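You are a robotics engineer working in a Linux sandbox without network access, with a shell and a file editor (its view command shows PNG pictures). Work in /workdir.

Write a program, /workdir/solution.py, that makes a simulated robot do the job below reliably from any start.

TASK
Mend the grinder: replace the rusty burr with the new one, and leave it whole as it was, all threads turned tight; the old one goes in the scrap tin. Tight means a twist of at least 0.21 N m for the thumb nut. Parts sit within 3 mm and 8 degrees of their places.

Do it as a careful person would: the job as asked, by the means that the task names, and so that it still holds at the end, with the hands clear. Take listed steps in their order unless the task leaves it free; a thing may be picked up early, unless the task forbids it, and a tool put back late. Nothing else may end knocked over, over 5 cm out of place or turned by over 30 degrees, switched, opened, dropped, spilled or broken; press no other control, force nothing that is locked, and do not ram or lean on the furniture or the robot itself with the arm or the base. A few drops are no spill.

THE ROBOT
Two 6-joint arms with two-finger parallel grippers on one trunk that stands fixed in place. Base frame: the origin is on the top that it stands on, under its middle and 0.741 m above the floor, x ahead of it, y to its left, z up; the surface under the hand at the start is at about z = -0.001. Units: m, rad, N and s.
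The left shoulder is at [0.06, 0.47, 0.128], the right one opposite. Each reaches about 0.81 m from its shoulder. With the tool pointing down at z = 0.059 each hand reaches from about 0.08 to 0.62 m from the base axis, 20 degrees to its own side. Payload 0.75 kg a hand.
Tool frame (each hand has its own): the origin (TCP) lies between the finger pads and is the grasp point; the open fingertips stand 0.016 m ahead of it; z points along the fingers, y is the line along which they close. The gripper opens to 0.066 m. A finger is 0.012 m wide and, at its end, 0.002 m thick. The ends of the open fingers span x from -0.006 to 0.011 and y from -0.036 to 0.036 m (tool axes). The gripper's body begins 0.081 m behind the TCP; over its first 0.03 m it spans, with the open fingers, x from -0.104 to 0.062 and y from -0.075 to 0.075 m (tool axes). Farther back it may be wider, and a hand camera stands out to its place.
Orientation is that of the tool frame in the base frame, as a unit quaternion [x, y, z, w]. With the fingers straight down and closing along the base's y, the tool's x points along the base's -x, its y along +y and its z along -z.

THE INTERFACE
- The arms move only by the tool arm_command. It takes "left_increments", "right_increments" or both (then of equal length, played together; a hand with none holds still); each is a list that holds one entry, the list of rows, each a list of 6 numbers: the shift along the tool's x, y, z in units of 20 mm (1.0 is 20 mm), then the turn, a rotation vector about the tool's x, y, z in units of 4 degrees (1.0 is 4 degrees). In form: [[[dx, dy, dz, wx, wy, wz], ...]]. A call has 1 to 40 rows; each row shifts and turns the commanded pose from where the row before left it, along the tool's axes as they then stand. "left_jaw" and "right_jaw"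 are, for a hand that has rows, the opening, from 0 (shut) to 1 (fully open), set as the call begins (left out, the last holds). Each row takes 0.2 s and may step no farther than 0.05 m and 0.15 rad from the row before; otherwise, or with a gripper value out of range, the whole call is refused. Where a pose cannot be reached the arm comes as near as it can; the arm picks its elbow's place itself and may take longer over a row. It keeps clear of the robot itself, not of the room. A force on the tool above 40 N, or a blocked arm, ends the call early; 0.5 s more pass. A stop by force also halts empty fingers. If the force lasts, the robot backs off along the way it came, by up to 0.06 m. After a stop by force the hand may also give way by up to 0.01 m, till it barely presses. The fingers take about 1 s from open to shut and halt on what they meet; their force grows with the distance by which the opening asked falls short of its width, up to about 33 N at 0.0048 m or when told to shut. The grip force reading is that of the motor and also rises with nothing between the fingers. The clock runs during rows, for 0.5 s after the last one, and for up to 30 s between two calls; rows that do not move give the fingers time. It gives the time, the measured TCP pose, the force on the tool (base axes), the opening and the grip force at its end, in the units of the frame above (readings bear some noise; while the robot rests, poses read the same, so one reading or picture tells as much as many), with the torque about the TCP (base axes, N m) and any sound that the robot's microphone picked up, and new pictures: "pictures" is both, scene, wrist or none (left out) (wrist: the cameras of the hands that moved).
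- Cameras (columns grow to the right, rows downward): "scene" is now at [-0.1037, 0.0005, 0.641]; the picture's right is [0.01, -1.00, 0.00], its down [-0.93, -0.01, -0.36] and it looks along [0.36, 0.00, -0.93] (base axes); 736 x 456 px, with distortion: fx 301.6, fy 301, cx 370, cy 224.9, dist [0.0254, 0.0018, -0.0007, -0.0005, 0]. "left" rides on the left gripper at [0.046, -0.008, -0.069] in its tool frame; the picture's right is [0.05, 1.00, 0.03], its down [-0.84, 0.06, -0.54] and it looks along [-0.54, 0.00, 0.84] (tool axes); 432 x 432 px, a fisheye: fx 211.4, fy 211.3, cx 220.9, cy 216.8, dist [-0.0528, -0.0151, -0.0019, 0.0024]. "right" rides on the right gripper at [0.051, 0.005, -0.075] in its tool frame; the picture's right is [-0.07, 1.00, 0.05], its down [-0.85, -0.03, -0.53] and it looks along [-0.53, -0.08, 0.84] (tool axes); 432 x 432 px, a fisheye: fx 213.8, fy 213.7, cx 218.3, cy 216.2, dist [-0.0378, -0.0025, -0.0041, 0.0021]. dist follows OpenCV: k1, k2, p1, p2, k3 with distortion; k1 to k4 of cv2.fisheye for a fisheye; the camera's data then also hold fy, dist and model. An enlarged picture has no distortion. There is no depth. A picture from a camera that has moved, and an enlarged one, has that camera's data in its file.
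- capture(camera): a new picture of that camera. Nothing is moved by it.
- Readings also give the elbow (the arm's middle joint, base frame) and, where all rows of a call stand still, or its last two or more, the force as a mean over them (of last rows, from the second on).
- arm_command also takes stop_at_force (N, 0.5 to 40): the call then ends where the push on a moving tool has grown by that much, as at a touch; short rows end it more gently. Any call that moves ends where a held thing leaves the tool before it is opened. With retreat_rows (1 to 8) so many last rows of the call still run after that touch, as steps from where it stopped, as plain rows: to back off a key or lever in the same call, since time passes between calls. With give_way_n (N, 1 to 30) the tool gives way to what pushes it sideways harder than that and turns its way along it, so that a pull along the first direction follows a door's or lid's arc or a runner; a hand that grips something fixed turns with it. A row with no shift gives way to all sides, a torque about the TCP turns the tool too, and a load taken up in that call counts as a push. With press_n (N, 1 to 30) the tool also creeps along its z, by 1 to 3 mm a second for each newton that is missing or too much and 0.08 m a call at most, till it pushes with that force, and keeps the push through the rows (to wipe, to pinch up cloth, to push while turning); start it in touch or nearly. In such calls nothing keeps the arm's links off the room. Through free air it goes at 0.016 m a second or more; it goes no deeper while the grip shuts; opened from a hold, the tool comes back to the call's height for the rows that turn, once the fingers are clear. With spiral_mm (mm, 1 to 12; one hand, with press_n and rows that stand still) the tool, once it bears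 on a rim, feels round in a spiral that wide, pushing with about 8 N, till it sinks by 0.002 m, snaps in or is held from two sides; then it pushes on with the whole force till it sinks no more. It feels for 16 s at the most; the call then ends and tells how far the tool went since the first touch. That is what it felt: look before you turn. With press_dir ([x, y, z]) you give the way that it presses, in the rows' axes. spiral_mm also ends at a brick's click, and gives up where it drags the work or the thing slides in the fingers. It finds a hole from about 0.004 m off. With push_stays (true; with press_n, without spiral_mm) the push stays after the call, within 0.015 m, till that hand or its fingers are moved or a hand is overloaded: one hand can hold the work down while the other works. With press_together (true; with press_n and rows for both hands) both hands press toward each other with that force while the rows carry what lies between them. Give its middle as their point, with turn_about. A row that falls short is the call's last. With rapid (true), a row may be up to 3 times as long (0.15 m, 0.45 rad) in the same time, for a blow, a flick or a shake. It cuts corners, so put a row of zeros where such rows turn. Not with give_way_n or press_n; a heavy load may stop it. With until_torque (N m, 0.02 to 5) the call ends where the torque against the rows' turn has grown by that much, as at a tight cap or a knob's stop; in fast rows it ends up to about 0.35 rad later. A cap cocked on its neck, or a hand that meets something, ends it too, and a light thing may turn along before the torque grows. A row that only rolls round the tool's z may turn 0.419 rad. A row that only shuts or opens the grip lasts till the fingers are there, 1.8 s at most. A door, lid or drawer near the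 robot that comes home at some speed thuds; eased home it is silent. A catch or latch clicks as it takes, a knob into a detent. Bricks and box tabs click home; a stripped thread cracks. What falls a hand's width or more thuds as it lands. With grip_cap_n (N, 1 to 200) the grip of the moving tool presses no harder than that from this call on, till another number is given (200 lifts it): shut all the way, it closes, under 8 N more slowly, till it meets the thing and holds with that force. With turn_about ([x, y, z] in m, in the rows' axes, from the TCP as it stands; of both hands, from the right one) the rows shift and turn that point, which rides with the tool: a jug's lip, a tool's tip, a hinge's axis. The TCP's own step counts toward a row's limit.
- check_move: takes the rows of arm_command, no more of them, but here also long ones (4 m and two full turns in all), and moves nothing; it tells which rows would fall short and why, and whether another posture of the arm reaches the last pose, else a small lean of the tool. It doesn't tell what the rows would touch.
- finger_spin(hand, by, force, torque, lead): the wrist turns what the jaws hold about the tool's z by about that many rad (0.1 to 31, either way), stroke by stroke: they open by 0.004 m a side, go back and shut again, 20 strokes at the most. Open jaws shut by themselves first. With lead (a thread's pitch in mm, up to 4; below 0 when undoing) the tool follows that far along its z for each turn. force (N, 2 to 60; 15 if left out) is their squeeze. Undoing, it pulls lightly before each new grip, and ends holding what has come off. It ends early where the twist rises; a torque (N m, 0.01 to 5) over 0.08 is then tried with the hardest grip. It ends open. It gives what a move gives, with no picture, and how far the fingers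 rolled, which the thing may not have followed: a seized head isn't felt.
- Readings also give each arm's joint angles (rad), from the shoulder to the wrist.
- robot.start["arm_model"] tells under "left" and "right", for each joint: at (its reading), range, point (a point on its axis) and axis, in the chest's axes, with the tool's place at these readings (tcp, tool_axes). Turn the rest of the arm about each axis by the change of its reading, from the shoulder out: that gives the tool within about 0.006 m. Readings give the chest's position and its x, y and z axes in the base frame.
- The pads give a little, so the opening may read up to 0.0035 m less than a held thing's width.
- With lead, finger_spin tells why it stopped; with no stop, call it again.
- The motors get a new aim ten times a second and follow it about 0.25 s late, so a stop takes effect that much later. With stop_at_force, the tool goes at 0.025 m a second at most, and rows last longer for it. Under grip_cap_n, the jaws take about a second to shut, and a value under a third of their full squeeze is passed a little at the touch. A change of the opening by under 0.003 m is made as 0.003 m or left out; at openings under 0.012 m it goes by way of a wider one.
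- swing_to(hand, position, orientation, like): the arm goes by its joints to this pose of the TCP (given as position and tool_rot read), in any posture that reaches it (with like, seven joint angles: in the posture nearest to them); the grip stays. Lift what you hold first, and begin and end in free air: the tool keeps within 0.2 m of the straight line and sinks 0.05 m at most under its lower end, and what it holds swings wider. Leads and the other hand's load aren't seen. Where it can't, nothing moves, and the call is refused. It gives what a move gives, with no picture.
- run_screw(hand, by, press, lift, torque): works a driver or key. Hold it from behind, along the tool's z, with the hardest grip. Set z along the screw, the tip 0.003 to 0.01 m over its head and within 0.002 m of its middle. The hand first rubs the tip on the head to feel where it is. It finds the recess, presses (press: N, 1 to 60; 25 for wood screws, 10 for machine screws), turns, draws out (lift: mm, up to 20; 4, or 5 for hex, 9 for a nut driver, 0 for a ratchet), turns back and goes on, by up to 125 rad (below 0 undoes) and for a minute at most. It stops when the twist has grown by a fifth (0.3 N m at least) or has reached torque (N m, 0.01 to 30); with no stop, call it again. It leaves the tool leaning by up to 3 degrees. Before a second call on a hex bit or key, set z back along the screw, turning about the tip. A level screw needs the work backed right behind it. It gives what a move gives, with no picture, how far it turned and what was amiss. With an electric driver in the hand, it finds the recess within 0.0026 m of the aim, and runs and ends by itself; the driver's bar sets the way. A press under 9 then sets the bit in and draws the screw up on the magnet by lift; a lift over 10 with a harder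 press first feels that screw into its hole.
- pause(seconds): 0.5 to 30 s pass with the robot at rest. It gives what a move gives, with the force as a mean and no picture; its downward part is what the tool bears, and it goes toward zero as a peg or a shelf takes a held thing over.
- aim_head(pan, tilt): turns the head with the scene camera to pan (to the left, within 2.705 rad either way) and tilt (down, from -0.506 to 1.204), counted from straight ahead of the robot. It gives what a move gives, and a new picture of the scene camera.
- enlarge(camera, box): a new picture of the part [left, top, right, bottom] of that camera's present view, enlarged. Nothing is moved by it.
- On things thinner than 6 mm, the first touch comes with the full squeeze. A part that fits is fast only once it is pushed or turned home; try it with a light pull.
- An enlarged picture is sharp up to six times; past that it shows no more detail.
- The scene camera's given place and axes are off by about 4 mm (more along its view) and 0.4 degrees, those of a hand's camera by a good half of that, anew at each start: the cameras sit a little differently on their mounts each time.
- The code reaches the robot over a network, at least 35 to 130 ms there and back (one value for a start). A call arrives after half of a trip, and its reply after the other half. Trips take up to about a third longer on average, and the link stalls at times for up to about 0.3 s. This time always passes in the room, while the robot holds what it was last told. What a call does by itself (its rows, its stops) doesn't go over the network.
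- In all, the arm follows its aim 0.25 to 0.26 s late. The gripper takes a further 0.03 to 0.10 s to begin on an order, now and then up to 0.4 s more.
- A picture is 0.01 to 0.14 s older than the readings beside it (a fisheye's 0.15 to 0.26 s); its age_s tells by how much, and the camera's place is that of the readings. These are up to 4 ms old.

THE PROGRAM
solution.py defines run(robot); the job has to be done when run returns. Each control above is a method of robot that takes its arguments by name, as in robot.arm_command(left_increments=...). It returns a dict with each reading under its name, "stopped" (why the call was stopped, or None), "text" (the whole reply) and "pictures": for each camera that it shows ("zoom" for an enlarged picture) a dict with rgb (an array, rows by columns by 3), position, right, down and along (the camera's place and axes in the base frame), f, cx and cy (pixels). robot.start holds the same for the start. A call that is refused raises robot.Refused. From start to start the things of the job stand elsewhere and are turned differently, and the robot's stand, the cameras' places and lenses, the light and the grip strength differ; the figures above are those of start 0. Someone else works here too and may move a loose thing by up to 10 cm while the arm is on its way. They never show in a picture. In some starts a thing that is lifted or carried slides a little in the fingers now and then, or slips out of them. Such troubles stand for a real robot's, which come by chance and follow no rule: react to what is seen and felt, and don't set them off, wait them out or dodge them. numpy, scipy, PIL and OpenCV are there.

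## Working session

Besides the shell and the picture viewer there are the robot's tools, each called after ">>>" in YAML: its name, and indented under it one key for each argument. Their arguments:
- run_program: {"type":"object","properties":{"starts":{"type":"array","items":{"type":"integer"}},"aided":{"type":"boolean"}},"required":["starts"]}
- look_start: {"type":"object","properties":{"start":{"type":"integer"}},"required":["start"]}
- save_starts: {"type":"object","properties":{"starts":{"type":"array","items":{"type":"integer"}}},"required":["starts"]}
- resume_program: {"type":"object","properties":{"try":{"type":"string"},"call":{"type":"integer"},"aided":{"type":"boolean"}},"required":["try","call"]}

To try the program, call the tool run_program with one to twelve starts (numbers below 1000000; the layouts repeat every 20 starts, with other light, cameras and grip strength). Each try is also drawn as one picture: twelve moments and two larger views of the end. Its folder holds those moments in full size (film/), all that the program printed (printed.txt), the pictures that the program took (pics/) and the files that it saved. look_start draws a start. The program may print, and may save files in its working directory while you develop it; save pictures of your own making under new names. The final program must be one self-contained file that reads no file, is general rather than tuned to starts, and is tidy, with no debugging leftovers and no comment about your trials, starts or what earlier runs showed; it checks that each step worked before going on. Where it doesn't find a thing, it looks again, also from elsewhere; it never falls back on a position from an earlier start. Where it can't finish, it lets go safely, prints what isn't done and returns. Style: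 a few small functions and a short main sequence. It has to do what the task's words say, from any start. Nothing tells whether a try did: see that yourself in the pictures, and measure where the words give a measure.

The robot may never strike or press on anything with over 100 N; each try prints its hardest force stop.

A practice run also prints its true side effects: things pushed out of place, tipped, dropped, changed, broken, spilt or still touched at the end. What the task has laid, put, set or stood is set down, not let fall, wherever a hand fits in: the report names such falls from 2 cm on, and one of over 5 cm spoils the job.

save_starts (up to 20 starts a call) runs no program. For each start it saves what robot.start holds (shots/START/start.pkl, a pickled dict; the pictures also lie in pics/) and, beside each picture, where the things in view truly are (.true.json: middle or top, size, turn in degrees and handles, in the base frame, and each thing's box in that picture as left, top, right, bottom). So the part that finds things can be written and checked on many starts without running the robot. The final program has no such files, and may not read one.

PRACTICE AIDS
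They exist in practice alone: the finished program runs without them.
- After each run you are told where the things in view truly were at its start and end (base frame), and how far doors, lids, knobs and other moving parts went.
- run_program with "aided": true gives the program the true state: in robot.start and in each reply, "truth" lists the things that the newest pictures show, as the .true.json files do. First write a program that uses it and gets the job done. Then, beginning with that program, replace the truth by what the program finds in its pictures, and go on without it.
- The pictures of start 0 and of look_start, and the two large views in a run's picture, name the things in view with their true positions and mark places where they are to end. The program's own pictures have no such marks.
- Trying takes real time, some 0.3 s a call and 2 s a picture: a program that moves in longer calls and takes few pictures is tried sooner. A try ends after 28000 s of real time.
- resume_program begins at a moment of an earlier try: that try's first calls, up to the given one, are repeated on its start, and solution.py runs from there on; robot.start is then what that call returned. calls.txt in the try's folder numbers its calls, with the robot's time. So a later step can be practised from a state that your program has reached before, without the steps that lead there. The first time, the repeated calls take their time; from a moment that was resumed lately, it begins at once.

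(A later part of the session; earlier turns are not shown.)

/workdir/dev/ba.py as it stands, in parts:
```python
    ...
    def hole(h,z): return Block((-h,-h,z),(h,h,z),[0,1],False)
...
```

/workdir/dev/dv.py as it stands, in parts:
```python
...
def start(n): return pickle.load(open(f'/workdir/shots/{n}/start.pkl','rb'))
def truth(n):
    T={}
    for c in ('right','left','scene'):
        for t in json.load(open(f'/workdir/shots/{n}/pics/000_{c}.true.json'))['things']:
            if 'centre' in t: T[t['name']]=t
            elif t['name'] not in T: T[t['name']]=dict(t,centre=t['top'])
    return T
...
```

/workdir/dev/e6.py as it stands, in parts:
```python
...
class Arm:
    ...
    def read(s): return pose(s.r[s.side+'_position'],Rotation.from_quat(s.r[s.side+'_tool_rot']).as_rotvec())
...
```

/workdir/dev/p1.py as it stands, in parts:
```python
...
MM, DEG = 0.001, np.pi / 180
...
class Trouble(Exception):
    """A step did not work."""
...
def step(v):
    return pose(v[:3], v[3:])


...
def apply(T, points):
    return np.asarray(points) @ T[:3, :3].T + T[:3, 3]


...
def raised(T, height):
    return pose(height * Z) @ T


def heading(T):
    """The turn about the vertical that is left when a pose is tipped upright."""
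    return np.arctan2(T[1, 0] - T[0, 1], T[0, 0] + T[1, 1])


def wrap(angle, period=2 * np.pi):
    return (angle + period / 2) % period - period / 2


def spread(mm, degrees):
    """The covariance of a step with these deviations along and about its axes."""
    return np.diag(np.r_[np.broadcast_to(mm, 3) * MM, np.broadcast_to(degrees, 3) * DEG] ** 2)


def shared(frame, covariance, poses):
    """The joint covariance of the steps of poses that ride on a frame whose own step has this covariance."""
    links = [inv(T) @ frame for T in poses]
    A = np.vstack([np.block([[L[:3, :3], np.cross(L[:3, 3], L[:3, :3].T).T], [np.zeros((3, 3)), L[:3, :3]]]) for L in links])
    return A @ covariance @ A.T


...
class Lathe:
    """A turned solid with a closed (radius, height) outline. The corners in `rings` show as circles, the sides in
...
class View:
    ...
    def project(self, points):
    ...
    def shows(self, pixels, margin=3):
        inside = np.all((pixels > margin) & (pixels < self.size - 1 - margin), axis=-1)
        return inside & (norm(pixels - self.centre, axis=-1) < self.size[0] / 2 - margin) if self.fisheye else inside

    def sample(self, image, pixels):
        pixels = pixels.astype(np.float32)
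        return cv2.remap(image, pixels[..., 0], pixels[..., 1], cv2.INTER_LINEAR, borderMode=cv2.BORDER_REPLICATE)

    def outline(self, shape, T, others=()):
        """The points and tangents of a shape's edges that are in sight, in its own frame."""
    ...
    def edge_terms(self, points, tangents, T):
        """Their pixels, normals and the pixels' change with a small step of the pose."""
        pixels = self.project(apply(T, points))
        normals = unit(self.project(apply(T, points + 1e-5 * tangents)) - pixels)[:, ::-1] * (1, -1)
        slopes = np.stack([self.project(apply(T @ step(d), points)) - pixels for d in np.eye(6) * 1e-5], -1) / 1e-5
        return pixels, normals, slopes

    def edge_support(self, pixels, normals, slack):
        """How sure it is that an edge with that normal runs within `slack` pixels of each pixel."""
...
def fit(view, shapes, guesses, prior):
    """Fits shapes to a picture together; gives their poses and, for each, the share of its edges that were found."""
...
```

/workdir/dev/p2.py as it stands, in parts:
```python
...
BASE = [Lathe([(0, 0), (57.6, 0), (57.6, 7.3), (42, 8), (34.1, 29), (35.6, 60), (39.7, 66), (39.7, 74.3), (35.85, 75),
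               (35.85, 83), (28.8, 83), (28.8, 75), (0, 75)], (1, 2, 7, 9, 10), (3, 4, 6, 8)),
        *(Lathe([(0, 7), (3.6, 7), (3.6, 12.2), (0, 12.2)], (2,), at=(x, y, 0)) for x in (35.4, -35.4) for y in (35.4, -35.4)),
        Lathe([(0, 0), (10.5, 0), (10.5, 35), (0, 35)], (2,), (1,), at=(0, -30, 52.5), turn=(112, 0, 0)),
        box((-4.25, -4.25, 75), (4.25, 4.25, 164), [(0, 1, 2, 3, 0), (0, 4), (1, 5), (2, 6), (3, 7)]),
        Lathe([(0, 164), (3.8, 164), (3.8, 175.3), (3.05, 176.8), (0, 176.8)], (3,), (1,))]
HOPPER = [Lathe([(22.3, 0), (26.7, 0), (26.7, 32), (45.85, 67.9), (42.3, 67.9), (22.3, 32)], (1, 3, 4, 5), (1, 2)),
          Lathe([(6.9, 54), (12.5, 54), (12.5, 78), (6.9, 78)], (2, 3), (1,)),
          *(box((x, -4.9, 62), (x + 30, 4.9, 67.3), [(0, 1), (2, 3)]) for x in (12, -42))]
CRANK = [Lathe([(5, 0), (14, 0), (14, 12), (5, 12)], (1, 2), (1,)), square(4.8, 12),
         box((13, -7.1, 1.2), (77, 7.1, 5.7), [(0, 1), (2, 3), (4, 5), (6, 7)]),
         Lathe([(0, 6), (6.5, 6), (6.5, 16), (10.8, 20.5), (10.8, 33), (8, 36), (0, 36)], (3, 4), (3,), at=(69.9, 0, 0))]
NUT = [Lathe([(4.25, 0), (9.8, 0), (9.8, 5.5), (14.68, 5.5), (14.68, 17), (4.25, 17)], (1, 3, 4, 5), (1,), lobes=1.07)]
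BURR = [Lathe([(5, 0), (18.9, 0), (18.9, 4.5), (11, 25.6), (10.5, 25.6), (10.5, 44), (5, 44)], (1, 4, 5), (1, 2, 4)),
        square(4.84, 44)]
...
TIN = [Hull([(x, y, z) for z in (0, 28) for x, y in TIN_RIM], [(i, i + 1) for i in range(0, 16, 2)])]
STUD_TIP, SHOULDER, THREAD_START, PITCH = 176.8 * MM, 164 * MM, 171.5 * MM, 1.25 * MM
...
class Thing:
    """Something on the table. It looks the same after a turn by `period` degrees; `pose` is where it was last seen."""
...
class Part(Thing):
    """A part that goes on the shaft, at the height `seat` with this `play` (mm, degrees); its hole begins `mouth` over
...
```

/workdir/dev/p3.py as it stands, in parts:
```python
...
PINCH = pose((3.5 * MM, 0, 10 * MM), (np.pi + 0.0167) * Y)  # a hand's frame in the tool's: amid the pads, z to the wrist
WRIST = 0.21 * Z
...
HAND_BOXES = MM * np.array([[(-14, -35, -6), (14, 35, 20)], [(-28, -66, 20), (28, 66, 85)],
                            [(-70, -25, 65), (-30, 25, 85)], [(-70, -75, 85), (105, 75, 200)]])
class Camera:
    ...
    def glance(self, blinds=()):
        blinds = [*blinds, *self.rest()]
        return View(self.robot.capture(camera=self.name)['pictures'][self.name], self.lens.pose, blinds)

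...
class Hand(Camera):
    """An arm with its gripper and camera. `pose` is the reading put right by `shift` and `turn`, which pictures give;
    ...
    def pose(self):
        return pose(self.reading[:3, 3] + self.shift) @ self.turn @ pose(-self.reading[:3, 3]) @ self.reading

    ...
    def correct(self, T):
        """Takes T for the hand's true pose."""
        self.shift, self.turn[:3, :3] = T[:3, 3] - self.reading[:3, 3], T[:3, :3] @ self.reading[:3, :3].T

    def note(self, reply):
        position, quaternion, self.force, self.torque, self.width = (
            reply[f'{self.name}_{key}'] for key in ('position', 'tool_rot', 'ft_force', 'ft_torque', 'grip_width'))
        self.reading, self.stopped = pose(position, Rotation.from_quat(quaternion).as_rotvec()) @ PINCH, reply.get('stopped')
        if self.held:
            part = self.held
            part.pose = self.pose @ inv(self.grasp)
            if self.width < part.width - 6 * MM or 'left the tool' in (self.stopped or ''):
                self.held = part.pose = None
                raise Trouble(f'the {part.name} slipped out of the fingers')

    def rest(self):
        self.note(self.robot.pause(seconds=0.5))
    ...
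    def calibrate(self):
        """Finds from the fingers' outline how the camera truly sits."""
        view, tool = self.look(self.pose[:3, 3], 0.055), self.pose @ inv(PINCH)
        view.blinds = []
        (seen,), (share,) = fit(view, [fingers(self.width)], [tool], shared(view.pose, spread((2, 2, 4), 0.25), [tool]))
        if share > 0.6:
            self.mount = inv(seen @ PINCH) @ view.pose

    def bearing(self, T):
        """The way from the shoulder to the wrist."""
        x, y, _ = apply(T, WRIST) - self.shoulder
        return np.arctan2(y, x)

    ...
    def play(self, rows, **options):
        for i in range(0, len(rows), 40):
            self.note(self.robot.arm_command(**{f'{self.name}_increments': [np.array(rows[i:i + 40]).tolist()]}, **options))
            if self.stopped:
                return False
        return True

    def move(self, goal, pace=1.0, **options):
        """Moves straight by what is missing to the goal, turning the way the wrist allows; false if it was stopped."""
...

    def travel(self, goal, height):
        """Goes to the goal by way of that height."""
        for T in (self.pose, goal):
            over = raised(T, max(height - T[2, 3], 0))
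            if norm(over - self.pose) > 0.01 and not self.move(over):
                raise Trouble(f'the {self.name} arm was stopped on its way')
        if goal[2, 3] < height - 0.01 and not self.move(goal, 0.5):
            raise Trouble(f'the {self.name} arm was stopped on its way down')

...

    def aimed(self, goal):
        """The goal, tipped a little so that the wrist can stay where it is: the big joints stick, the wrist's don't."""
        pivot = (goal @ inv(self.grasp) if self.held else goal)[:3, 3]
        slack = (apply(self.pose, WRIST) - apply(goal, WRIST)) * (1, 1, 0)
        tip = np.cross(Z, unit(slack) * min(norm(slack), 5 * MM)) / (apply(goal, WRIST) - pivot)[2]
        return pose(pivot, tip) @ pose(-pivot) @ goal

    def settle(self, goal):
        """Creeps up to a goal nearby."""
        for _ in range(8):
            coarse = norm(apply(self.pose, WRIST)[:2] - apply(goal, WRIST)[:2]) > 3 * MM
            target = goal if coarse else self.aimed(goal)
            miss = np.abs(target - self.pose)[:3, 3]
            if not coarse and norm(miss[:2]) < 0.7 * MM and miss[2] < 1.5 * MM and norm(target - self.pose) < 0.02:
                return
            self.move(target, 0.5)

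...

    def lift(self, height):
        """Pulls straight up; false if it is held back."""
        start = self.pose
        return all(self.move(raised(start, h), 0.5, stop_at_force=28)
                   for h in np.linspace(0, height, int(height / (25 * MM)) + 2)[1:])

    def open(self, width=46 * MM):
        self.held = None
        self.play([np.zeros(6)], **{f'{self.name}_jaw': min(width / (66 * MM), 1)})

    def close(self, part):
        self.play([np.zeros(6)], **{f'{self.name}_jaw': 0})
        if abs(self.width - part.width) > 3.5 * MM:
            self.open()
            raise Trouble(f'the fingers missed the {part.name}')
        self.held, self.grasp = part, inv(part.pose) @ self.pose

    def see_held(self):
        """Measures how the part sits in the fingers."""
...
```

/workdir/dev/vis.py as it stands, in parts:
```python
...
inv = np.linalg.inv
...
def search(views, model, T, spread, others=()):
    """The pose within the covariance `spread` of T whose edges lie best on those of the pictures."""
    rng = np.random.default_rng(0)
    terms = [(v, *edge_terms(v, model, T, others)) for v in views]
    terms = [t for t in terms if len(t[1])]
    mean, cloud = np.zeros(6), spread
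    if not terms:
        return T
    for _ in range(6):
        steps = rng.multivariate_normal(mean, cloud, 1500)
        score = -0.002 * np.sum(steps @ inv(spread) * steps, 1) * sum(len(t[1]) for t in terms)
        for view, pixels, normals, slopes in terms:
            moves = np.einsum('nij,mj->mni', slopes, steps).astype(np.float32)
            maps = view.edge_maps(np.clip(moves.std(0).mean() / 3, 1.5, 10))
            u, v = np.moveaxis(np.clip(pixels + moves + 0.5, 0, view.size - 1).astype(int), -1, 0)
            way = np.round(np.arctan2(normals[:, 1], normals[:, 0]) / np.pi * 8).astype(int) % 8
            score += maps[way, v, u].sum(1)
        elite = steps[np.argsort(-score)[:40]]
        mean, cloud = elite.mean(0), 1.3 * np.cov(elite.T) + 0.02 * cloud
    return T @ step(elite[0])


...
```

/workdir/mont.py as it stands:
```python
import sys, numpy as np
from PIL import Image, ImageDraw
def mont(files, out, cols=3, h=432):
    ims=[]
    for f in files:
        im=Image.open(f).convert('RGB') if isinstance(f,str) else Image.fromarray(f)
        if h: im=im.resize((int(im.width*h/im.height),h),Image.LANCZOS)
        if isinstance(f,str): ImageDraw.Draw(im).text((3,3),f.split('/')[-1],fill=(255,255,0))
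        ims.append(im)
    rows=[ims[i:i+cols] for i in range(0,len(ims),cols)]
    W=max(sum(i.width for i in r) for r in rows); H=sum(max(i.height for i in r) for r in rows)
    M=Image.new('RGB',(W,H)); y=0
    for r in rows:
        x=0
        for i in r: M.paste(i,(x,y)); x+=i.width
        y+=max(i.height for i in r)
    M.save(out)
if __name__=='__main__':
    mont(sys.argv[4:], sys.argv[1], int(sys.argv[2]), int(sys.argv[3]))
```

>>> run_program:
  starts: [1]
  aided: true

```text
start 1: the program ran to its end; ended at 79 s after 44 calls; force stops 0; side effects: none; picture: runs/013_start1/film.png
truly, at the start (base frame, m): new burr middle [0.084, -0.23, 0.022], turned 156.0 degrees; brass hopper middle [0.172, -0.098, 0.114], turned -90.0 degrees; grinder handle middle [0.172, -0.132, 0.17], turned -90.0 degrees; thumb nut middle [0.172, -0.098, 0.174], turned 143.0 degrees; rusty burr middle [0.172, -0.098, 0.097], turned -90.0 degrees; scrap tin top [0.118, 0.096, 0.004], turned -91.0 degrees; leaflet middle [0.401, -0.227, 0.133], turned -95.0 degrees
truly, at the end (base frame, m): new burr middle [0.084, -0.23, 0.022], turned 156.0 degrees; brass hopper middle [0.172, -0.098, 0.114], turned -90.0 degrees; grinder handle middle [0.171, -0.131, 0.171], turned -91.0 degrees; thumb nut middle [0.172, -0.098, 0.173], turned -98.0 degrees; rusty burr middle [0.172, -0.098, 0.097], turned -90.0 degrees; scrap tin top [0.118, 0.096, 0.004], turned -91.0 degrees; scrap tin middle [0.118, 0.096, 0.014], turned -91.0 degrees; leaflet middle [0.401, -0.227, 0.133], turned -95.0 degrees
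height 165.5 turn -295 M0 -0.05
  went 123.2 stopped in row 11 (right hand): the torque grew by the amount asked; the commanded pose is now the measured one M -0.24
rest M -0.21
open M 0.0
height 164.56
-0.2:0.17 -1.2:0.30 -3.3:0.37 -5.0:0.45 None
nut turned -4.766868659339828 164.53653411813917
real 86s cpu 18s
```

```bash
cd /workdir; grep -v TRUE runs/013_start1/dev.log | tail -26 | cut -c1-190; cat > solution.py <<'E'
import numpy as np
from scipy.spatial.transform import Rotation
def run(robot):
    def hd(r):
        R = Rotation.from_quat(r['right_tool_rot']).as_matrix(); return np.degrees(np.arctan2(R[1, 1], R[0, 1]))
    h0 = hd(robot.start); out = []
    for i in range(26):
        r = robot.arm_command(right_increments=[[[0, 0, 0, 0, 0, 0.5]] + [[0] * 6] * 3])
        out.append(f"{hd(r)-h0:.1f}:{r['right_ft_torque'][2]:.2f}/{r['right_grip_width']*1e3:.1f}" + ''.join(f' {k}={v}' for k, v in r.items() if 'sound' in k or 'heard' in k) + (r['stopped'] or ''))
    print(*out); print(r['text'][:700])
    robot.arm_command(right_increments=[[[0] * 6]], right_jaw=0.7)
    robot.arm_command(right_increments=[[[0, 0, -1, 0, 0, 0]] * 2])
E
```

```text
c19 t35 r play<move<lower (171.0,-96.6,173.4|h73.4 t0.1,0.3) H(0.0,0.3,179.7|h163.4 t0.1,0.3) F[0 1 3] M-0.01 w45.9 
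c20 t36 r play<move<lower (171.0,-96.6,170.1|h73.7 t0.1,0.3) H(0.0,0.3,176.4|h163.7 t0.1,0.3) F[0 2 3] M-0.04 w45.9 
c21 t41 r play<move<grip_nut (170.6,-96.4,165.8|h-129.5 t-0.0,-0.2) H(-0.1,-0.1,172.1|h-39.5 t-0.0,-0.2) F[1 4 2] M0.02 w45.9 
c22 t42 r rest<look<locate (170.6,-96.4,165.8|h-129.5 t-0.0,-0.2) H(-0.1,-0.1,172.1|h-39.5 t-0.0,-0.2) F[1 4 2] M0.01 w45.9 
  FIT20 c23 fit_grinder<locate<grip_nut base 0.94 (-0.1,-0.6,0.1|h0.2 t-0.2,-0.3) burr 0.76 (-0.5,-0.3,0.1|h0.2 t-0.2,-0.3) hopper 0.93 (-0.5,-0.3,0.3|h0.3 t-0.3,-0.3) crank 0.80 (-1.0,0.1,-
c24 t44 r play<move<settle (170.2,-99.6,166.6|h-148.9 t0.4,-0.2) H(3.0,-0.5,172.9|h-59.0 t0.4,-0.2) F[ 0 -5 -4] M0.00 w45.9 
c25 t45 r play<move<settle (170.9,-97.2,168.3|h-149.5 t0.1,0.3) H(0.6,0.2,174.6|h-59.6 t0.1,0.3) F[-1 -3 -4] M0.04 w45.9 
c26 t46 r play<close<grip_nut (170.4,-97.1,168.6|h-149.5 t-0.1,0.1) H(0.5,-0.3,174.9|h-59.6 t-0.1,0.1) F[-1 -3  0] M-0.05 w27.9 
c27 t55 r play<move<turn_nut (170.5,-97.0,168.2|h20.8 t-0.2,0.2) P(0.9,-0.6,165.1|h178.2 t0.4,0.3) F[-3 -9 -6] M0.05 w27.9 
c28 t58 r play<move<turn_nut (170.6,-97.1,168.0|h-26.3 t-0.4,0.1) P(0.5,-0.8,164.9|h131.1 t0.3,0.5) F[-1  0 -1] M-0.24 w27.9 stopped in row 11 (right hand): the torque grew by the amount ask
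c29 t59 r rest (170.5,-97.1,168.0|h-26.1 t-0.4,0.2) P(0.5,-0.8,164.9|h131.4 t0.4,0.6) F[0 2 1] M-0.21 w27.9 
c30 t60 r play<open (171.0,-96.9,168.0|h-24.9 t-0.4,0.0) H(0.4,0.3,174.3|h65.0 t-0.4,0.0) F[2 3 1] M-0.03 w45.9 
c31 t61 r rest (171.0,-96.9,168.0|h-24.9 t-0.4,0.0) H(0.4,0.3,174.3|h65.0 t-0.4,0.0) F[1 3 1] M0.00 w45.9 
c32 t65 r play<move<grip_nut (170.8,-96.9,168.0|h108.1 t0.1,0.4) H(0.3,0.1,174.3|h-161.9 t0.1,0.4) F[-2 -2 -2] M-0.01 w45.9 
c33 t66 r rest<look<locate (170.8,-96.9,168.0|h108.1 t0.1,0.4) H(0.3,0.1,174.3|h-161.9 t0.1,0.4) F[-1 -2 -2] M0.01 w45.9 
  FIT21 c34 fit_grinder<locate<grip_nut base 0.94 (0.5,0.6,-0.3|h0.1 t0.1,0.1) burr 0.75 (0.6,0.4,-0.3|h0.1 t0.2,0.1) hopper 0.95 (0.6,0.4,-0.0|h1.1 t0.1,0.2) crank 0.84 (0.8,0.5,-1.3|h-0.9 
c35 t68 r play<move<settle (170.2,-96.4,168.3|h109.5 t0.4,0.4) H(-0.1,-0.5,174.6|h-160.5 t0.4,0.4) F[-1 -1 -2] M0.00 w45.9 
c36 t69 r play<close<grip_nut (170.5,-96.0,168.3|h109.5 t0.3,0.3) H(-0.6,-0.2,174.6|h-160.5 t0.3,0.3) F[ 0 -1  0] M0.01 w27.9 
c37 t71 r play (170.4,-96.0,168.3|h109.4 t0.3,0.3) P(0.0,-0.0,164.6|h131.8 t-0.3,-0.0) F[1 4 1] M0.17 w27.9 
c38 t72 r play (170.4,-96.0,168.3|h108.3 t0.4,0.3) P(0.0,-0.1,164.6|h130.7 t-0.2,0.0) F[1 3 0] M0.30 w27.9 
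c39 t73 r play (170.4,-96.0,168.3|h106.2 t0.3,0.2) P(-0.0,-0.2,164.5|h128.6 t-0.2,-0.0) F[2 3 0] M0.37 w27.9 
c40 t75 r play (170.4,-96.0,168.3|h104.5 t0.4,0.3) P(0.0,-0.2,164.5|h126.9 t-0.2,0.0) F[2 3 1] M0.45 w27.9 
c41 t76 r play<open (169.5,-97.6,168.2|h101.9 t0.6,0.8) H(1.1,-1.2,174.5|h-168.2 t0.6,0.8) F[-1 -1 -2] M0.00 w45.9 
c42 t77 r rest<look<locate (169.5,-97.6,168.2|h101.9 t0.6,0.8) H(1.1,-1.2,174.5|h-168.2 t0.6,0.8) F[ 0 -1 -1] M0.02 w45.9 
  FIT22 c43 fit_grinder<locate base 0.88 (-0.0,-0.3,-0.0|h0.1 t-0.0,0.0) burr 0.57 (0.0,-0.3,-0.0|h0.1 t-0.0,0.1) hopper 0.93 (-0.0,-0.3,0.2|h0.8 t0.0,0.1) crank 0.84 (0.1,0.1,-0.9|h-0.1 t-0
c44 t79 r play<move (169.8,-97.1,202.5|h101.5 t0.8,1.1) H(0.5,-0.9,208.8|h-168.5 t0.8,1.1) F[ 1 -1 -4] M0.01 w45.9 
```

>>> resume_program:
  try: "013_start1"
  call: 40
  aided: true

```text
start 1: the program ran to its end; ended at 113 s after 28 calls; force stops 0; side effects: none; picture: runs/014_start1/film.png
truly, at the start (base frame, m): new burr middle [0.084, -0.23, 0.022], turned 156.0 degrees; brass hopper middle [0.172, -0.098, 0.114], turned -90.0 degrees; grinder handle middle [0.172, -0.132, 0.17], turned -90.0 degrees; thumb nut middle [0.172, -0.098, 0.174], turned 143.0 degrees; rusty burr middle [0.172, -0.098, 0.097], turned -90.0 degrees; scrap tin top [0.118, 0.096, 0.004], turned -91.0 degrees; leaflet middle [0.401, -0.227, 0.133], turned -95.0 degrees
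truly, at the end (base frame, m): new burr middle [0.084, -0.23, 0.022], turned 156.0 degrees; brass hopper middle [0.172, -0.098, 0.114], turned -90.0 degrees; grinder handle middle [0.171, -0.131, 0.171], turned -92.0 degrees; thumb nut middle [0.172, -0.098, 0.173], turned -116.0 degrees; rusty burr middle [0.172, -0.098, 0.097], turned -90.0 degrees; scrap tin top [0.118, 0.096, 0.004], turned -91.0 degrees; scrap tin middle [0.118, 0.096, 0.014], turned -91.0 degrees; leaflet middle [0.401, -0.227, 0.133], turned -95.0 degrees
-1.5:0.40/27.9 -3.2:0.48/27.9 -5.2:0.56/27.9 -6.9:0.61/27.9 -8.8:0.65/27.9 -10.6:0.66/28.2 -12.1:0.77/28.2 -14.3:0.71/28.2 -16.3:0.69/28.5 341.8:0.73/28.8 339.7:0.70/28.8 337.4:0.68/29.1 335.3:0.66/29.4 333.0:0.61/29.4 331.7:0.72/29.7 329.5:0.73/29.7 327.6:0.70/29.7 325.5:0.69/30.0 323.1:0.69/30.0 318.5:0.31/29.4 316.6:0.30/29.1 314.7:0.31/28.8 312.7:0.32/28.5 310.9:0.40/28.5 306.6:-0.02/28.5 304.2:-0.06/28.2
t: 111.3
left_position: [0.2753, 0.4709, 0.32]
left_tool_rot: [0.0, 1.0, 0.0, 0.007]
left_ft_force: [1.5, -0.3, 2.5]
left_mean force: [1.29, -0.19, 1.61]
left_ft_torque: [0.05, 0.19, 0.03]
left_grip_width: 0.066
left_grip_force: 0.0
left_joint angles: [-0.003, -0.435, 0.0, 1.684, 0.0, 1.878, -0.003]
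left_elbow: [-0.012, 0.4701, 0.425]
right_position: [0.1826, -0.0899, 0.1832]
right_tool_rot: [-0.428, 0.903, -0.01, 0.024]
right_ft_force: [4.2, 6.6, -1.4]
right_mean force: [4.12, 6.89, -1.83]
right_ft_torque: [0.24, -0.32, -0.06]
right_grip_width: 0.0282
right_grip_force: 32.7
right_joint angles: [1.283, 0.129, 0.0, 1.559, -0.049, 1.436, 0.403]
right_elbow: [0.0879, -0.3761, 0.418]
right joint
```

```bash
cd /workdir/dev; cp p3.py old/p3_a.py; cp p4.py old/p4_a.py; python3 - <<'E'
s=open('p3.py').read()
a=s.index("    def travel(self, goal, height):"); b=s.index("    def aimed(self, goal):")
s=s[:a]+'''    def go(self, goal, pace=1.0, **options):
        """Moves through free air."""
        if not self.move(goal, pace, **options) or norm((goal - self.pose)[:3, 3]) > 0.02:
            raise Trouble(f'the {self.name} arm does not get through')

    def travel(self, goal, height):
        """Goes to the goal by way of that height."""
        up, over = (raised(T, max(height - T[2, 3], 0)) for T in (self.pose, goal))
        for T, pace in ((up, 0.7), (over, 1), (goal, 0.6)):
            if norm(T - self.pose) > 0.012:
                self.go(T, pace)

    def park(self):
        self.travel(pose(self.shoulder * Y + (0.27, 0, 0.31)), 0.215 + (self.held.grip if self.held else 0))

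'''+s[b:]
a=s.index("    def settle(self, goal):"); b=s.index("    def lift(self, height):")
s=s[:a]+'''    def settle(self, goal, tolerance):
        """Creeps up to a goal nearby."""
        for _ in range(6):
            coarse = norm(apply(self.pose, WRIST)[:2] - apply(goal, WRIST)[:2]) > 4 * MM
            target = goal if coarse else self.aimed(goal)
            miss = np.abs(target - self.pose)[:3, 3]
            if not coarse and norm(miss[:2]) < tolerance and miss[2] < 2 * MM and norm(target - self.pose) < 0.03:
                return
            self.move(target, 0.5)

    def lower(self, goal, touch=0.0):
        """Comes straight down to the goal, feeling for contact on the last `touch` metres; false if it is held up."""
        unloaded, before = self.force[2], np.inf
        for _ in range(70):
            left = self.pose[2, 3] - goal[2, 3]
            if left < 0.7 * MM:
                return True
            if left > touch:
                unloaded = self.force[2]
            elif self.force[2] > unloaded + 7 and before - left < 1.2 * MM:
                return False
            before = left
            if left > touch + 15 * MM:
                if not self.move(raised(goal, max(left - 25 * MM, touch + 12 * MM)), 0.5, stop_at_force=25):
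                    return False
            elif not self.move(self.aimed(raised(goal, max(left - (3 if left > touch + 4 * MM else 2) * MM, 0))), stop_at_force=25):
                return False
        raise Trouble(f'the {self.name} arm does not get down')

    def feel(self):
        """Presses the held part down and lets it feel round for its hole."""
        down = (self.reading @ inv(PINCH))[:3, :3].T @ -Z
        self.play([np.zeros(6)], press_n=7, spiral_mm=3, press_dir=down.tolist())

'''+s[b:]
s=s.replace('''        if self.held:
            part = self.held
            part.pose = self.pose @ inv(self.grasp)
            if self.width < part.width - 6 * MM or 'left the tool' in (self.stopped or ''):
                self.held = part.pose = None
                raise Trouble(f'the {part.name} slipped out of the fingers')
''','''        part = self.held
        if part:
            part.pose = self.pose @ inv(self.grasp)
            if self.width < part.width - 6 * MM or 'left the tool' in (self.stopped or ''):
                self.held = part.pose = None
                raise Trouble(f'the {part.name} slipped out of the fingers')
''')
open('p3.py','w').write(s)
E
cat > p4.py <<'E'


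# ---------------------------------------------------------------- finding things

class Bench:
    """The robot and all that is known about the table."""

    def __init__(self, robot):
        self.left, self.right = Hand(robot, 'left'), Hand(robot, 'right')
        self.scene = Camera(robot, 'scene', robot.aim_head(pan=-0.05, tilt=1.1)['pictures']['scene'])
        self.base, self.tin = Thing('grinder', BASE, 360), Thing('scrap tin', TIN, 180)
        self.old, self.new = (Part(name, BURR, 90, 75, (0.3, (0.5, 0.5, 4)), 35, 20, range(0, 360, 15), 40)
                              for name in ('rusty burr', 'new burr'))
        self.hopper = Part('hopper', HOPPER, 180, 75, (0.5, (0.5, 0.5, 6)), 68, 24.5, (-25, 0, 25, 155, 180, 205), 40, 54)
        self.crank = Part('crank', CRANK, 360, 154, ((0.4, 0.4, 1), (1.5, 5, 4)), 8.5, 27, (160, 180, 200), 20)
        self.nut = Part('thumb nut', NUT, 45, 171.5, ((0.3, 0.3, 1.5), (1, 1, 15)), 10.5, 29, np.arange(22.5, 360, 45), 20)
        self.parts = [self.old, self.new, self.hopper, self.crank, self.nut]

    @property
    def table(self):
        return self.base.pose[2, 3]

    @property
    def stack(self):
        """The parts that sit on the shaft, lowest first."""
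        return [part for part in self.parts if part.pose is not None and part not in (self.left.held, self.right.held)
                and norm((part.pose - self.base.pose)[:2, 3]) < 15 * MM]

    def height(self, part):
        return part.pose[2, 3] - self.table

    def blinds(self, *but):
        return [(thing.shape, thing.pose) for thing in (self.base, *self.parts) if thing.pose is not None and thing not in but]

    def on_shaft(self, height, turn=0):
        return self.base.pose @ pose(height * Z, turn * Z)


def sweep(view, shape, turns, table):
    """The places on the table where the picture fits a shape best, best first."""
    offsets = np.mgrid[-10:11, -10:11].reshape(2, -1).T * 3 * MM
    found = []
    for x, y in np.mgrid[-0.16:0.57:0.06, -0.54:0.43:0.06].reshape(2, -1).T:
        for turn in turns if view.shows(view.project(np.array([x, y, table]))) else ():
            T = pose((x, y, table), turn * Z)
            points, tangents = view.outline(shape, T)
            if len(points) > 30:
                pixels, normals, slopes = view.edge_terms(points, tangents, T)
                pixels = pixels + np.einsum('nij,mj->mni', slopes[..., :2], offsets)
                score = (view.edge_support(pixels, normals, 2) - view.edge_support(pixels, normals[:, ::-1] * (1, -1), 2)).mean(1)
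                found.append((score.max(), T @ pose((*offsets[score.argmax()], 0))))
    places = []
    for _, T in sorted(found, key=lambda place: -place[0]):
        if all(norm((T - other)[:3, 3]) > 0.04 for other in places):
            places.append(T)
    return places


def is_rusty(view, burr):
    red, green, _ = np.median(view.sample(view.tones - 25, view.project(apply(burr, BURR[0].outline[1:5, 1:] * Z))[None])[0], 0)
    return red > 1.4 * green


def sight(bench, camera, thing, guess, doubt, turns=(0,)):
    """Looks for a loose thing within `doubt` mm of a guess; if it is there, notes its pose."""
    view = camera.look(apply(guess, thing.middle), thing.radius + (5 + 2 * doubt) * MM, bench.blinds(thing))
    guesses = [guess @ pose(turn=turn * Z) for turn in turns]
    prior = spread((doubt, doubt, 1 if camera is bench.scene else min(doubt, 6)), (1, 1, 12))
    (seen,), (share,) = max((fit(view, [thing.shape], [T], prior) for T in guesses), key=lambda result: result[1][0])
    if share < 0.62 or thing.shape is BURR and is_rusty(view, seen) != (thing is bench.old):
        return False
    thing.pose = pose(apply(seen, thing.middle), heading(seen) * Z) @ pose(-thing.middle)
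    return True


def cameras(bench):
    """The head's camera, then those of the hands from places over the table."""
    yield bench.scene
    for hand, x, y in ((bench.right, 0.3, -0.2), (bench.left, 0.3, 0.2), (bench.right, 0.16, -0.2), (bench.left, 0.16, 0.2)):
        hand.travel(pose((x, y, 0.29), hand.bearing(pose((x, y, 0))) * Z) @ pose(turn=-0.3 * Y), 0.25)
        yield hand
        hand.park()


def find(bench, thing):
    """Looks for a loose thing where it was last seen, else searches the table for it."""
    if thing.pose is not None and sight(bench, bench.scene, thing, thing.pose, 6):
        return
    thing.pose = None
    for camera in cameras(bench):
        view = camera.glance()
        for guess in sweep(view, thing.shape, thing.turns(15) if thing.period > 2 else (0,), bench.table)[:4]:
            if sight(bench, camera, thing, guess, 6, thing.turns(30)):
                return
    raise Trouble(f'the {thing.name} is nowhere to be seen')


def fit_grinder(bench, view, base, frame, doubt):
    """Fits the base, whose pose is uncertain about `frame`, together with the parts on it."""
    stack = bench.stack
    guesses = [base] + [base @ pose((bench.height(part) if part is bench.nut else part.seat) * Z,
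                                    heading(inv(bench.base.pose) @ part.pose) * Z) for part in stack]
    prior = shared(frame, doubt, guesses) + block_diag(spread(0.01, 0.01), *(part.play for part in stack))
    return fit(view, [thing.shape for thing in (bench.base, *stack)], guesses, prior)


def find_grinder(bench):
    """Finds the grinder, and with it the table's height."""
    bench.base.pose = np.eye(4)
    stack = [bench.old, bench.hopper, bench.crank, bench.nut]
    for part in stack:
        part.pose = pose(min(part.seat, SHOULDER + 2 * MM) * Z)
    body = [BASE[0], *(Lathe(solid.outline / MM, solid.rings, solid.limbs, at=(0, 0, 75)) for solid in HOPPER[:2])]
    for camera in cameras(bench):
        for guess in sweep(camera.glance(), body, (0,), 0)[:4]:
            view = camera.look(apply(guess, 0.1 * Z), 0.12)
            (guess,), (share,) = fit(view, [body], [guess], spread(8, (0.5, 0.5, 1)))
            if share > 0.6:
                guesses = [pose(guess[:3, 3], turn * Z) for turn in bench.base.turns(24)]
                poses, shares = max((fit_grinder(bench, view, T, T, spread(2, (0.5, 0.5, 10))) for T in guesses),
                                    key=lambda result: result[1].sum())
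                bench.base.pose = pose(poses[0][:3, 3], heading(poses[0]) * Z)
                for part, T in zip(stack, poses[1:]):
                    part.pose = bench.base.pose @ inv(poses[0]) @ T
                return
    raise Trouble('the grinder is nowhere to be seen')


def locate(bench, hand, doubt):
    """Measures where the hand is against the grinder, and how the parts sit on it; gives the share seen of the topmost."""
    stack = bench.stack
    view = hand.look(apply(bench.base.pose, 0.125 * Z), 0.07 + doubt * MM, bench.blinds(bench.base, *stack))
    poses, shares = fit_grinder(bench, view, bench.base.pose, hand.pose, spread(doubt, 0.35 * doubt))
    if shares[:3].max() < 0.6:
        raise Trouble(f'the {hand.name} hand does not see the grinder')
    fix = bench.base.pose @ inv(poses[0])
    hand.correct(fix @ hand.pose)
    for part, T in zip(stack, poses[1:]):
        part.pose = fix @ T
    return shares[-1]


def free_spot(bench, part):
    """A place on the bare table, well away from all else and in easy reach of the right hand."""
    view = bench.scene.glance()
    cells = np.moveaxis(np.mgrid[-0.25:0.6:0.004, -0.7:0.2:0.004, bench.table:1], 0, -1)[:, :, 0]
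    pixels = view.project(cells)
    tones = np.log(view.sample(view.tones, pixels))
    bare = view.shows(pixels) & (cv2.morphologyEx(tones, cv2.MORPH_GRADIENT, np.ones((3, 3))).max(2) < 0.1)
    patches = cv2.connectedComponents(np.uint8(bare), connectivity=4)[1]
    room = cv2.distanceTransform(np.uint8(patches == np.bincount(patches[bare]).argmax()), cv2.DIST_L2, 5) * 0.004
    for thing in (bench.base, bench.tin, *bench.parts):
        if thing.pose is not None:
            room = np.minimum(room, norm((cells - apply(thing.pose, thing.middle))[..., :2], axis=2) - thing.radius)
    reach, from_mast, from_grinder = (norm((cells - point)[..., :2], axis=2)
                                      for point in (bench.right.shoulder, -0.03 * X, bench.base.pose[:3, 3]))
    score = (np.minimum(room - part.radius, 0.06) + np.minimum(from_mast - 0.22, 0) + 0.5 * np.minimum(reach - 0.27, 0)
             - 0.05 * from_grinder)
    score[(reach < 0.21) | (reach > 0.48) | (room < part.radius + 0.01)] = -np.inf
    if score.max() == -np.inf:
        raise Trouble(f'there is no room to put the {part.name} down')
    return cells.reshape(-1, 3)[score.argmax()]


# ---------------------------------------------------------------- choosing grasps

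def carrying_height(bench, part):
    """The height of the pinch at which a part clears the grinder."""
    return bench.table + STUD_TIP + 15 * MM + part.grip


def awkwardness(bench, hand, part, T):
    """How hard it is to bring the hand straight down to the pose T without touching anything but that part."""
    ring = np.exp(1j * np.linspace(0, 2 * np.pi, 12, endpoint=False))[:, None].view(float) @ (X, Y)
    points = [t * bench.scene.lens.pose[:3, 3] + ring * (0.05 if t < 0.07 else 0.035) for t in np.arange(0, 0.8, 0.03)]
    over_shaft = norm((T - bench.base.pose)[:2, 3]) < 0.03
    for thing in (bench.base, *bench.parts):
        if thing is not part and thing.pose is not None and not (over_shaft and thing in (bench.base, *bench.stack)):
            points.append(apply(thing.pose, thing.points))
    way = [raised(T, h) for h in np.linspace(0, carrying_height(bench, part) - T[2, 3], 4)]
    strain = max(map(hand.strain, way))
    if strain == np.inf:
        return strain
    p = np.vstack([apply(inv(W), np.vstack(points)) for W in way])[:, None]
    gap = norm(np.maximum(np.maximum(HAND_BOXES[:, 0] - p, p - HAND_BOXES[:, 1]), 0), axis=2).min()
    return strain + 40 * max(0.03 - gap, 0) + (5 if gap < 6 * MM else 0)


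def choose_place(bench, hand, part, grasp, places):
    """The place that is easiest with this grasp, and how awkward it is."""
    costs = [awkwardness(bench, hand, part, place @ grasp) for place in places]
    return places[np.argmin(costs)], min(costs)


def choose_grasp(bench, hand, part, places):
    """The grasp that suits both where the part is and one of the places that it is to go to."""
    grasps = [(lean, part.grasp(twist, lean)) for twist in part.twists for lean in part.leans]
    best, least = None, 5
    for cost, grasp in sorted(((lean + awkwardness(bench, hand, part, upright(part) @ grasp), grasp) for lean, grasp in grasps),
                              key=lambda option: option[0]):
        if cost < least - 0.1:
            cost += choose_place(bench, hand, part, grasp, places)[1]
            best, least = (grasp, cost) if cost < least else (best, least)
    if best is None:
        raise Trouble(f'the {hand.name} hand cannot get at the {part.name}')
    return best


def upright(part):
    return pose(apply(part.pose, part.grip * Z), heading(part.pose) * Z) @ pose(-part.grip * Z)


def any_way_round(part, spot):
    return [pose(spot, turn * Z) @ pose(-part.middle * (1, 1, 0)) for turn in np.arange(0, 360, 20) * DEG]


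# ---------------------------------------------------------------- taking and putting

def face_grinder(bench, hand):
    """Brings the hand to where it sees the whole grinder, and finds out where it truly is."""
    facing = pose(bench.base.pose[:3, 3], hand.bearing(bench.base.pose) * Z)
    views = [facing @ pose((-0.03 - 0.1 * lean, 0, 0.245 - 0.05 * lean), -lean * Y) for lean in (0.1, 0.3, 0.5, 0.7)]
    hand.travel(min(views, key=hand.strain), bench.table + 0.21)
    locate(bench, hand, 9)


def take_off(bench, hand, part, places):
    """Draws the topmost part off the shaft."""
    face_grinder(bench, hand)
    grasp = choose_grasp(bench, hand, part, places)
    hand.open()
    hand.travel(raised(upright(part) @ grasp, 0.2 - bench.height(part) - part.grip), bench.table + 0.205)
    locate(bench, hand, 3)
    if not hand.lower(upright(part) @ grasp):
        raise Trouble(f'something is in the way to the {part.name}')
    hand.close(part)
    if not hand.lift(carrying_height(bench, part) - hand.pose[2, 3]):
        hand.open()
        raise Trouble(f'the {part.name} does not come off')


def pick_up(bench, hand, part, places):
    """Takes a part from the table, looking at it twice on the way down."""
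    def look(doubt):
        if not sight(bench, hand, part, part.pose, doubt, part.turns(45) if doubt > 5 and part.period < 2 else (0,)):
            raise Trouble(f'the {part.name} is no longer where it was')

    hand.open()
    hand.travel(raised(part.pose @ choose_grasp(bench, hand, part, places), 0.09), bench.table + 0.21)
    look(10)
    grasp = choose_grasp(bench, hand, part, places)
    hand.go(raised(part.pose @ grasp, 0.09))
    hand.go(raised(part.pose @ grasp, 0.03), 0.5)
    look(4)
    if not hand.lower(part.pose @ grasp):
        raise Trouble(f'something is in the way to the {part.name}')
    hand.close(part)
    hand.lift(0.02)


def fetch(bench, hand, part, places):
    """Gets a part into the hand, wherever it is."""
    if hand.held is not part:
        if part not in bench.stack:
            find(bench, part)
        (take_off if part in bench.stack else pick_up)(bench, hand, part, places)
    hand.see_held()


def hover(bench, hand, places, height):
    """Carries the held part to that height over the easiest of the places, and gives that place."""
    place = choose_place(bench, hand, hand.held, hand.grasp, places)[0]
    hand.travel(raised(place @ hand.grasp, height), carrying_height(bench, hand.held))
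    return place


def set_down(bench, hand, place):
    """Stands the held part on the place below it, and looks whether it stays there."""
    part = hand.held
    hand.see_held()
    hand.go(raised(place @ hand.grasp, 0.035), 0.5)
    if hand.lower(raised(place @ hand.grasp, -0.02), 0.038) or part.pose[2, 3] > place[2, 3] + 0.015:
        raise Trouble(f'the {part.name} finds no footing')
    hand.open()
    hand.go(raised(hand.pose, 0.05), 0.5)
    if not sight(bench, hand, part, part.pose, 4):
        raise Trouble(f'the {part.name} did not stay where it was put')


def put_on(bench, hand, places):
    """Lowers the held part over the shaft down to its seat."""
    part = hand.held
    seat = choose_place(bench, hand, part, hand.grasp, places)[0]
    over = raised(seat, STUD_TIP + 14 * MM - part.seat)
    aside = [pose(side * (part.width + 5 * MM) * (over @ hand.grasp)[:3, 1]) @ over @ hand.grasp for side in (1, -1)]
    hand.travel(min(aside, key=hand.strain), carrying_height(bench, part))
    locate(bench, hand, 6)
    hand.go(over @ hand.grasp, 0.5)
    hand.see_held()
    hand.settle(over @ hand.grasp, 0.7 * MM)
    entry, through = STUD_TIP - part.mouth - part.seat, max(SHOULDER - part.mouth - 4 * MM - part.seat, 2 * MM)
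    for _ in range(3):
        if not hand.lower(raised(seat, through) @ hand.grasp, entry - through + 2 * MM):
            hand.feel()
    hand.lower(raised(seat, -4 * MM) @ hand.grasp, 7 * MM)
    if bench.height(part) > part.seat + 3 * MM:
        raise Trouble(f'the {part.name} does not go down to its seat')
    hand.open()
    hand.go(raised(hand.pose, bench.table + 0.205 - hand.pose[2, 3]), 0.5)
    if locate(bench, hand, 2) < 0.55:
        raise Trouble(f'the {part.name} does not sit right')


# ---------------------------------------------------------------- the nut

def choose_stroke(bench, hand):
    """The hand's lean, and its headings at the two ends of the longest stroke round the shaft that the arm allows."""
    nut, ahead = bench.nut, hand.bearing(bench.base.pose) - heading(bench.base.pose)
    for arc, lean in np.radians([(315, 0), (135, 12), (90, 12), (90, 22)]):
        turns = ahead + np.linspace(-arc, arc, 9) / 2
        if all(hand.strain(bench.on_shaft(nut.seat + 3 * MM) @ nut.grasp(turn, lean)) < np.inf for turn in turns):
            return lean, turns[[0, -1]]
    raise Trouble('the thumb nut is out of reach')


def at_nut(bench, turn, lean):
    return bench.on_shaft(bench.height(bench.nut)) @ bench.nut.grasp(turn, lean)


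def come_down_to_nut(bench, hand):
    face_grinder(bench, hand)
    lean, ends = choose_stroke(bench, hand)
    hand.open()
    hand.travel(raised(at_nut(bench, ends.mean(), lean), 20 * MM), bench.table + 0.205)
    locate(bench, hand, 3)
    hand.lower(raised(at_nut(bench, ends.mean(), lean), 3 * MM))
    return lean, ends


def grip_nut(bench, hand, lean, first, last):
    """Takes the nut by the flats next to the heading `first`; gives the turn that is left until `last`."""
    nut = bench.nut
    hand.go(at_nut(bench, first, lean), 1 if lean else 1.8, rapid=True)
    if locate(bench, hand, 2) < 0.55:
        raise Trouble('the thumb nut is not on the stud')
    near = first + np.sign(last - first) * 17 * DEG
    turn = near + wrap(heading(inv(bench.base.pose) @ nut.pose) + nut.twists[0] - near, nut.period)
    hand.settle(at_nut(bench, turn, lean), 1.3 * MM)
    hand.close(nut)
    return last - turn


def turn_nut(bench, hand, turn, rise, **options):
    axis = bench.base.pose[:3, 3]
    return hand.move(pose(axis + rise * Z, turn * Z) @ pose(-axis) @ hand.pose, **options)


def wring(bench, hand):
    """Turns the nut on by small steps; true once the twist reads twice what counts as tight."""
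    twists = []
    for _ in range(20):
        turn_nut(bench, hand, -2 * DEG, 0)
        twists.append(hand.torque[2])
        if len(twists) > 1 and min(twists[-2:]) > 2 * TIGHT:
            return True
    return False


# ---------------------------------------------------------------- the steps of the job

def survey(bench):
    for hand in (bench.left, bench.right):
        hand.park()
        hand.calibrate()
    find_grinder(bench)


def unscrew(bench):
    """Turns the nut until it rides on the start of its thread, and then some more."""
    hand, nut, spare = bench.right, bench.nut, 0
    lean, (first, last) = come_down_to_nut(bench, hand)
    for _ in range(45):
        turn = grip_nut(bench, hand, lean, first, last)
        short = nut.seat - bench.height(nut)
        turn_nut(bench, hand, turn, np.clip(short, 0, PITCH * turn / (2 * np.pi)))
        hand.open()
        spare += turn if short < 0.7 * MM else 0
        if spare > 1.5 * np.pi:
            return
    raise Trouble('the thumb nut does not come loose')


def lay_aside(bench, part):
    places = any_way_round(part, free_spot(bench, part))
    fetch(bench, bench.right, part, places)
    set_down(bench, bench.right, hover(bench, bench.right, places, 0.05))


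def scrap(bench, burr):
    hand, tin = bench.left, bench.tin
    find(bench, tin)
    places = any_way_round(burr, apply(tin.pose, 2 * MM * Z))
    fetch(bench, hand, burr, places)
    place = hover(bench, hand, places, 0.1)
    if not sight(bench, hand, tin, tin.pose, 10):
        raise Trouble('the scrap tin is no longer where it was')
    set_down(bench, hand, pose(apply(tin.pose, 2 * MM * Z), heading(place) * Z))


def mount(bench, part):
    places = [bench.on_shaft(part.seat, turn) for turn in part.turns(360 * part.period / (2 * np.pi))]
    places = [bench.on_shaft(part.seat, turn) for turn in np.arange(0, 6.2, part.period)]
    fetch(bench, bench.right, part, places)
    put_on(bench, bench.right, places)


def tighten(bench):
    hand, nut = bench.right, bench.nut
    lean, (last, first) = come_down_to_nut(bench, hand)
    for _ in range(45):
        turn = grip_nut(bench, hand, lean, first, last)
        free = turn_nut(bench, hand, turn, PITCH * turn / (2 * np.pi), until_torque=0.15)
        hand.open()
        if not free:
            grip_nut(bench, hand, lean, (first + last) / 2 + 45 * DEG, last)
            tight = wring(bench, hand)
            hand.open()
            if tight:
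                locate(bench, hand, 2)
                if bench.height(nut) < SHOULDER + 2 * MM:
                    return
    raise Trouble('the thumb nut does not get tight')


def attempt(bench, step, *parts):
    """Does a step, trying again after trouble, and leaves the hands clear."""
    for tries_left in range(3, -1, -1):
        try:
            step(bench, *parts)
            break
        except Trouble as trouble:
            if not tries_left:
                raise
        finally:
            for hand in (bench.left, bench.right):
                hand.park()


def run(robot):
    bench = Bench(robot)
    attempt(bench, survey)
    attempt(bench, unscrew)
    for part in (bench.nut, bench.crank, bench.hopper):
        attempt(bench, lay_aside, part)
    attempt(bench, scrap, bench.old)
    for part in (bench.new, bench.hopper, bench.crank, bench.nut):
        attempt(bench, mount, part)
    attempt(bench, tighten)
E
sed -i '/part.turns(360 \* part.period/d' p4.py
sed -i 's/^STUD_TIP, SHOULDER, THREAD_START, PITCH = .*/STUD_TIP, SHOULDER, PITCH, TIGHT = 176.8 * MM, 164 * MM, 1.25 * MM, 0.21/' p2.py
cat > t3.py <<'E'
from dv import *
class R:
    def __init__(s,n): s.start=start(n)
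    def aim_head(s,**k): return s.start
    def capture(s,camera): return s.start
ims=[]
for n in range(20):
    T=truth(n); b=Bench(R(n)); g=np.array(T['brass hopper']['centre']); tz=g[2]-0.114; yaw=T['brass hopper']['yaw']*DEG
    b.base.pose=pose((g[0],g[1],tz),yaw*Z)
    for p in (b.old,b.hopper,b.crank,b.nut): p.pose=b.on_shaft(p.seat)
    im=b.scene.lens.rgb.copy(); out=[]
    for p in (b.nut,b.crank,b.hopper):
        try: s=free_spot(b,p)
        except Trouble as e: out.append(str(e)); continue
        pl=any_way_round(p,s); gr=choose_grasp(b,b.right,p,pl); P,c=choose_place(b,b.right,p,gr,pl); p.pose=P
        out.append(f'{s[:2].round(2)} c{c:.2f} h{heading(P@gr)/DEG:.0f}')
        for q in b.scene.lens.project(apply(P,p.points)): cv2.circle(im,(int(q[0]),int(q[1])),1,(0,0,255),-1)
    print(n,*out)
    ims.append(cv2.resize(im,(442,274),interpolation=cv2.INTER_AREA))
Image.fromarray(np.vstack([np.hstack(ims[i:i+4]) for i in range(0,20,4)])).save('v1.png')
E
time python3 t3.py
```

```text
0 [ 0.14 -0.16] c0.22 h158 [ 0.24 -0.25] c0.02 h60 [-0.04 -0.22] c0.01 h115
1 [-0.04 -0.22] c0.01 h117 [ 0.31 -0.58] c0.00 h-20 [ 0.45 -0.67] c0.01 h-25
2 [-0.04 -0.22] c0.01 h117 [ 0.31 -0.58] c0.01 h-20 [ 0.45 -0.67] c0.01 h-25
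3 [ 0.28 -0.32] c0.01 h37 [-0.04 -0.22] c0.03 h100 [ 0.32 -0.55] c0.02 h-25
4 [ 0.23 -0.25] c0.18 h-3 [ 0.02 -0.21] c0.00 h100 [ 0.26 -0.36] c0.01 h35
5 [ 0.27 -0.3 ] c0.00 h37 [-0.04 -0.22] c0.01 h120 [ 0.31 -0.56] c0.01 h-25
6 [ 0.43 -0.22] c0.01 h37 [ 0.3  -0.25] c0.01 h40 [ 0.16 -0.12] c0.00 h75
7 [ 0.37 -0.29] c0.03 h17 [ 0.12 -0.18] c0.00 h80 [ 0.32 -0.41] c0.01 h15
8 [ 0.28 -0.19] c0.15 h58 [ 0.15 -0.14] c0.01 h80 [ 0.38 -0.28] c0.01 h35
9 [ 0.15 -0.16] c0.06 h98 [ 0.29 -0.33] c0.01 h40 [ 0.32 -0.56] c0.02 h-25
10 [ 0.07 -0.2 ] c0.08 h117 [-0.05 -0.22] c0.01 h120 [-0.21 -0.16] c0.01 h135
11 [ 0.21 -0.17] c0.11 h58 [ 0.31 -0.26] c0.01 h40 [ 0.37 -0.4 ] c0.01 h15
12 [ 0.19 -0.18] c0.13 h17 [-0.06 -0.22] c0.00 h120 [ 0.24 -0.27] c0.02 h55
13 [ 0.25 -0.18] c0.10 h17 [ 0.31 -0.29] c0.00 h40 [-0.04 -0.22] c0.01 h115
14 [-0.04 -0.22] c0.01 h117 [-0.17 -0.18] c0.02 h120 [ 0.32 -0.55] c0.02 h-25
15 [ 0.21 -0.2 ] c0.11 h37 [-0.04 -0.22] c0.03 h100 [ 0.32 -0.55] c0.01 h-20
16 [ 0.2 -0.1] c0.03 h77 [ 0.21 -0.23] c0.00 h60 [ 0.43 -0.3 ] c0.03 h15
17 [ 0.16 -0.15] c0.19 h17 [ 0.05 -0.2 ] c0.01 h100 [ 0.17 -0.26] c0.03 h55
18 [ 0.3  -0.21] c0.20 h-23 [ 0.17 -0.17] c0.02 h80 [ 0.34 -0.34] c0.03 h15
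19 [ 0.17 -0.13] c0.01 h77 [ 0.3  -0.34] c0.02 h40 [ 0.06 -0.2 ] c0.01 h95
real	0m8.021s
user	0m7.904s
sys	0m0.168s
```

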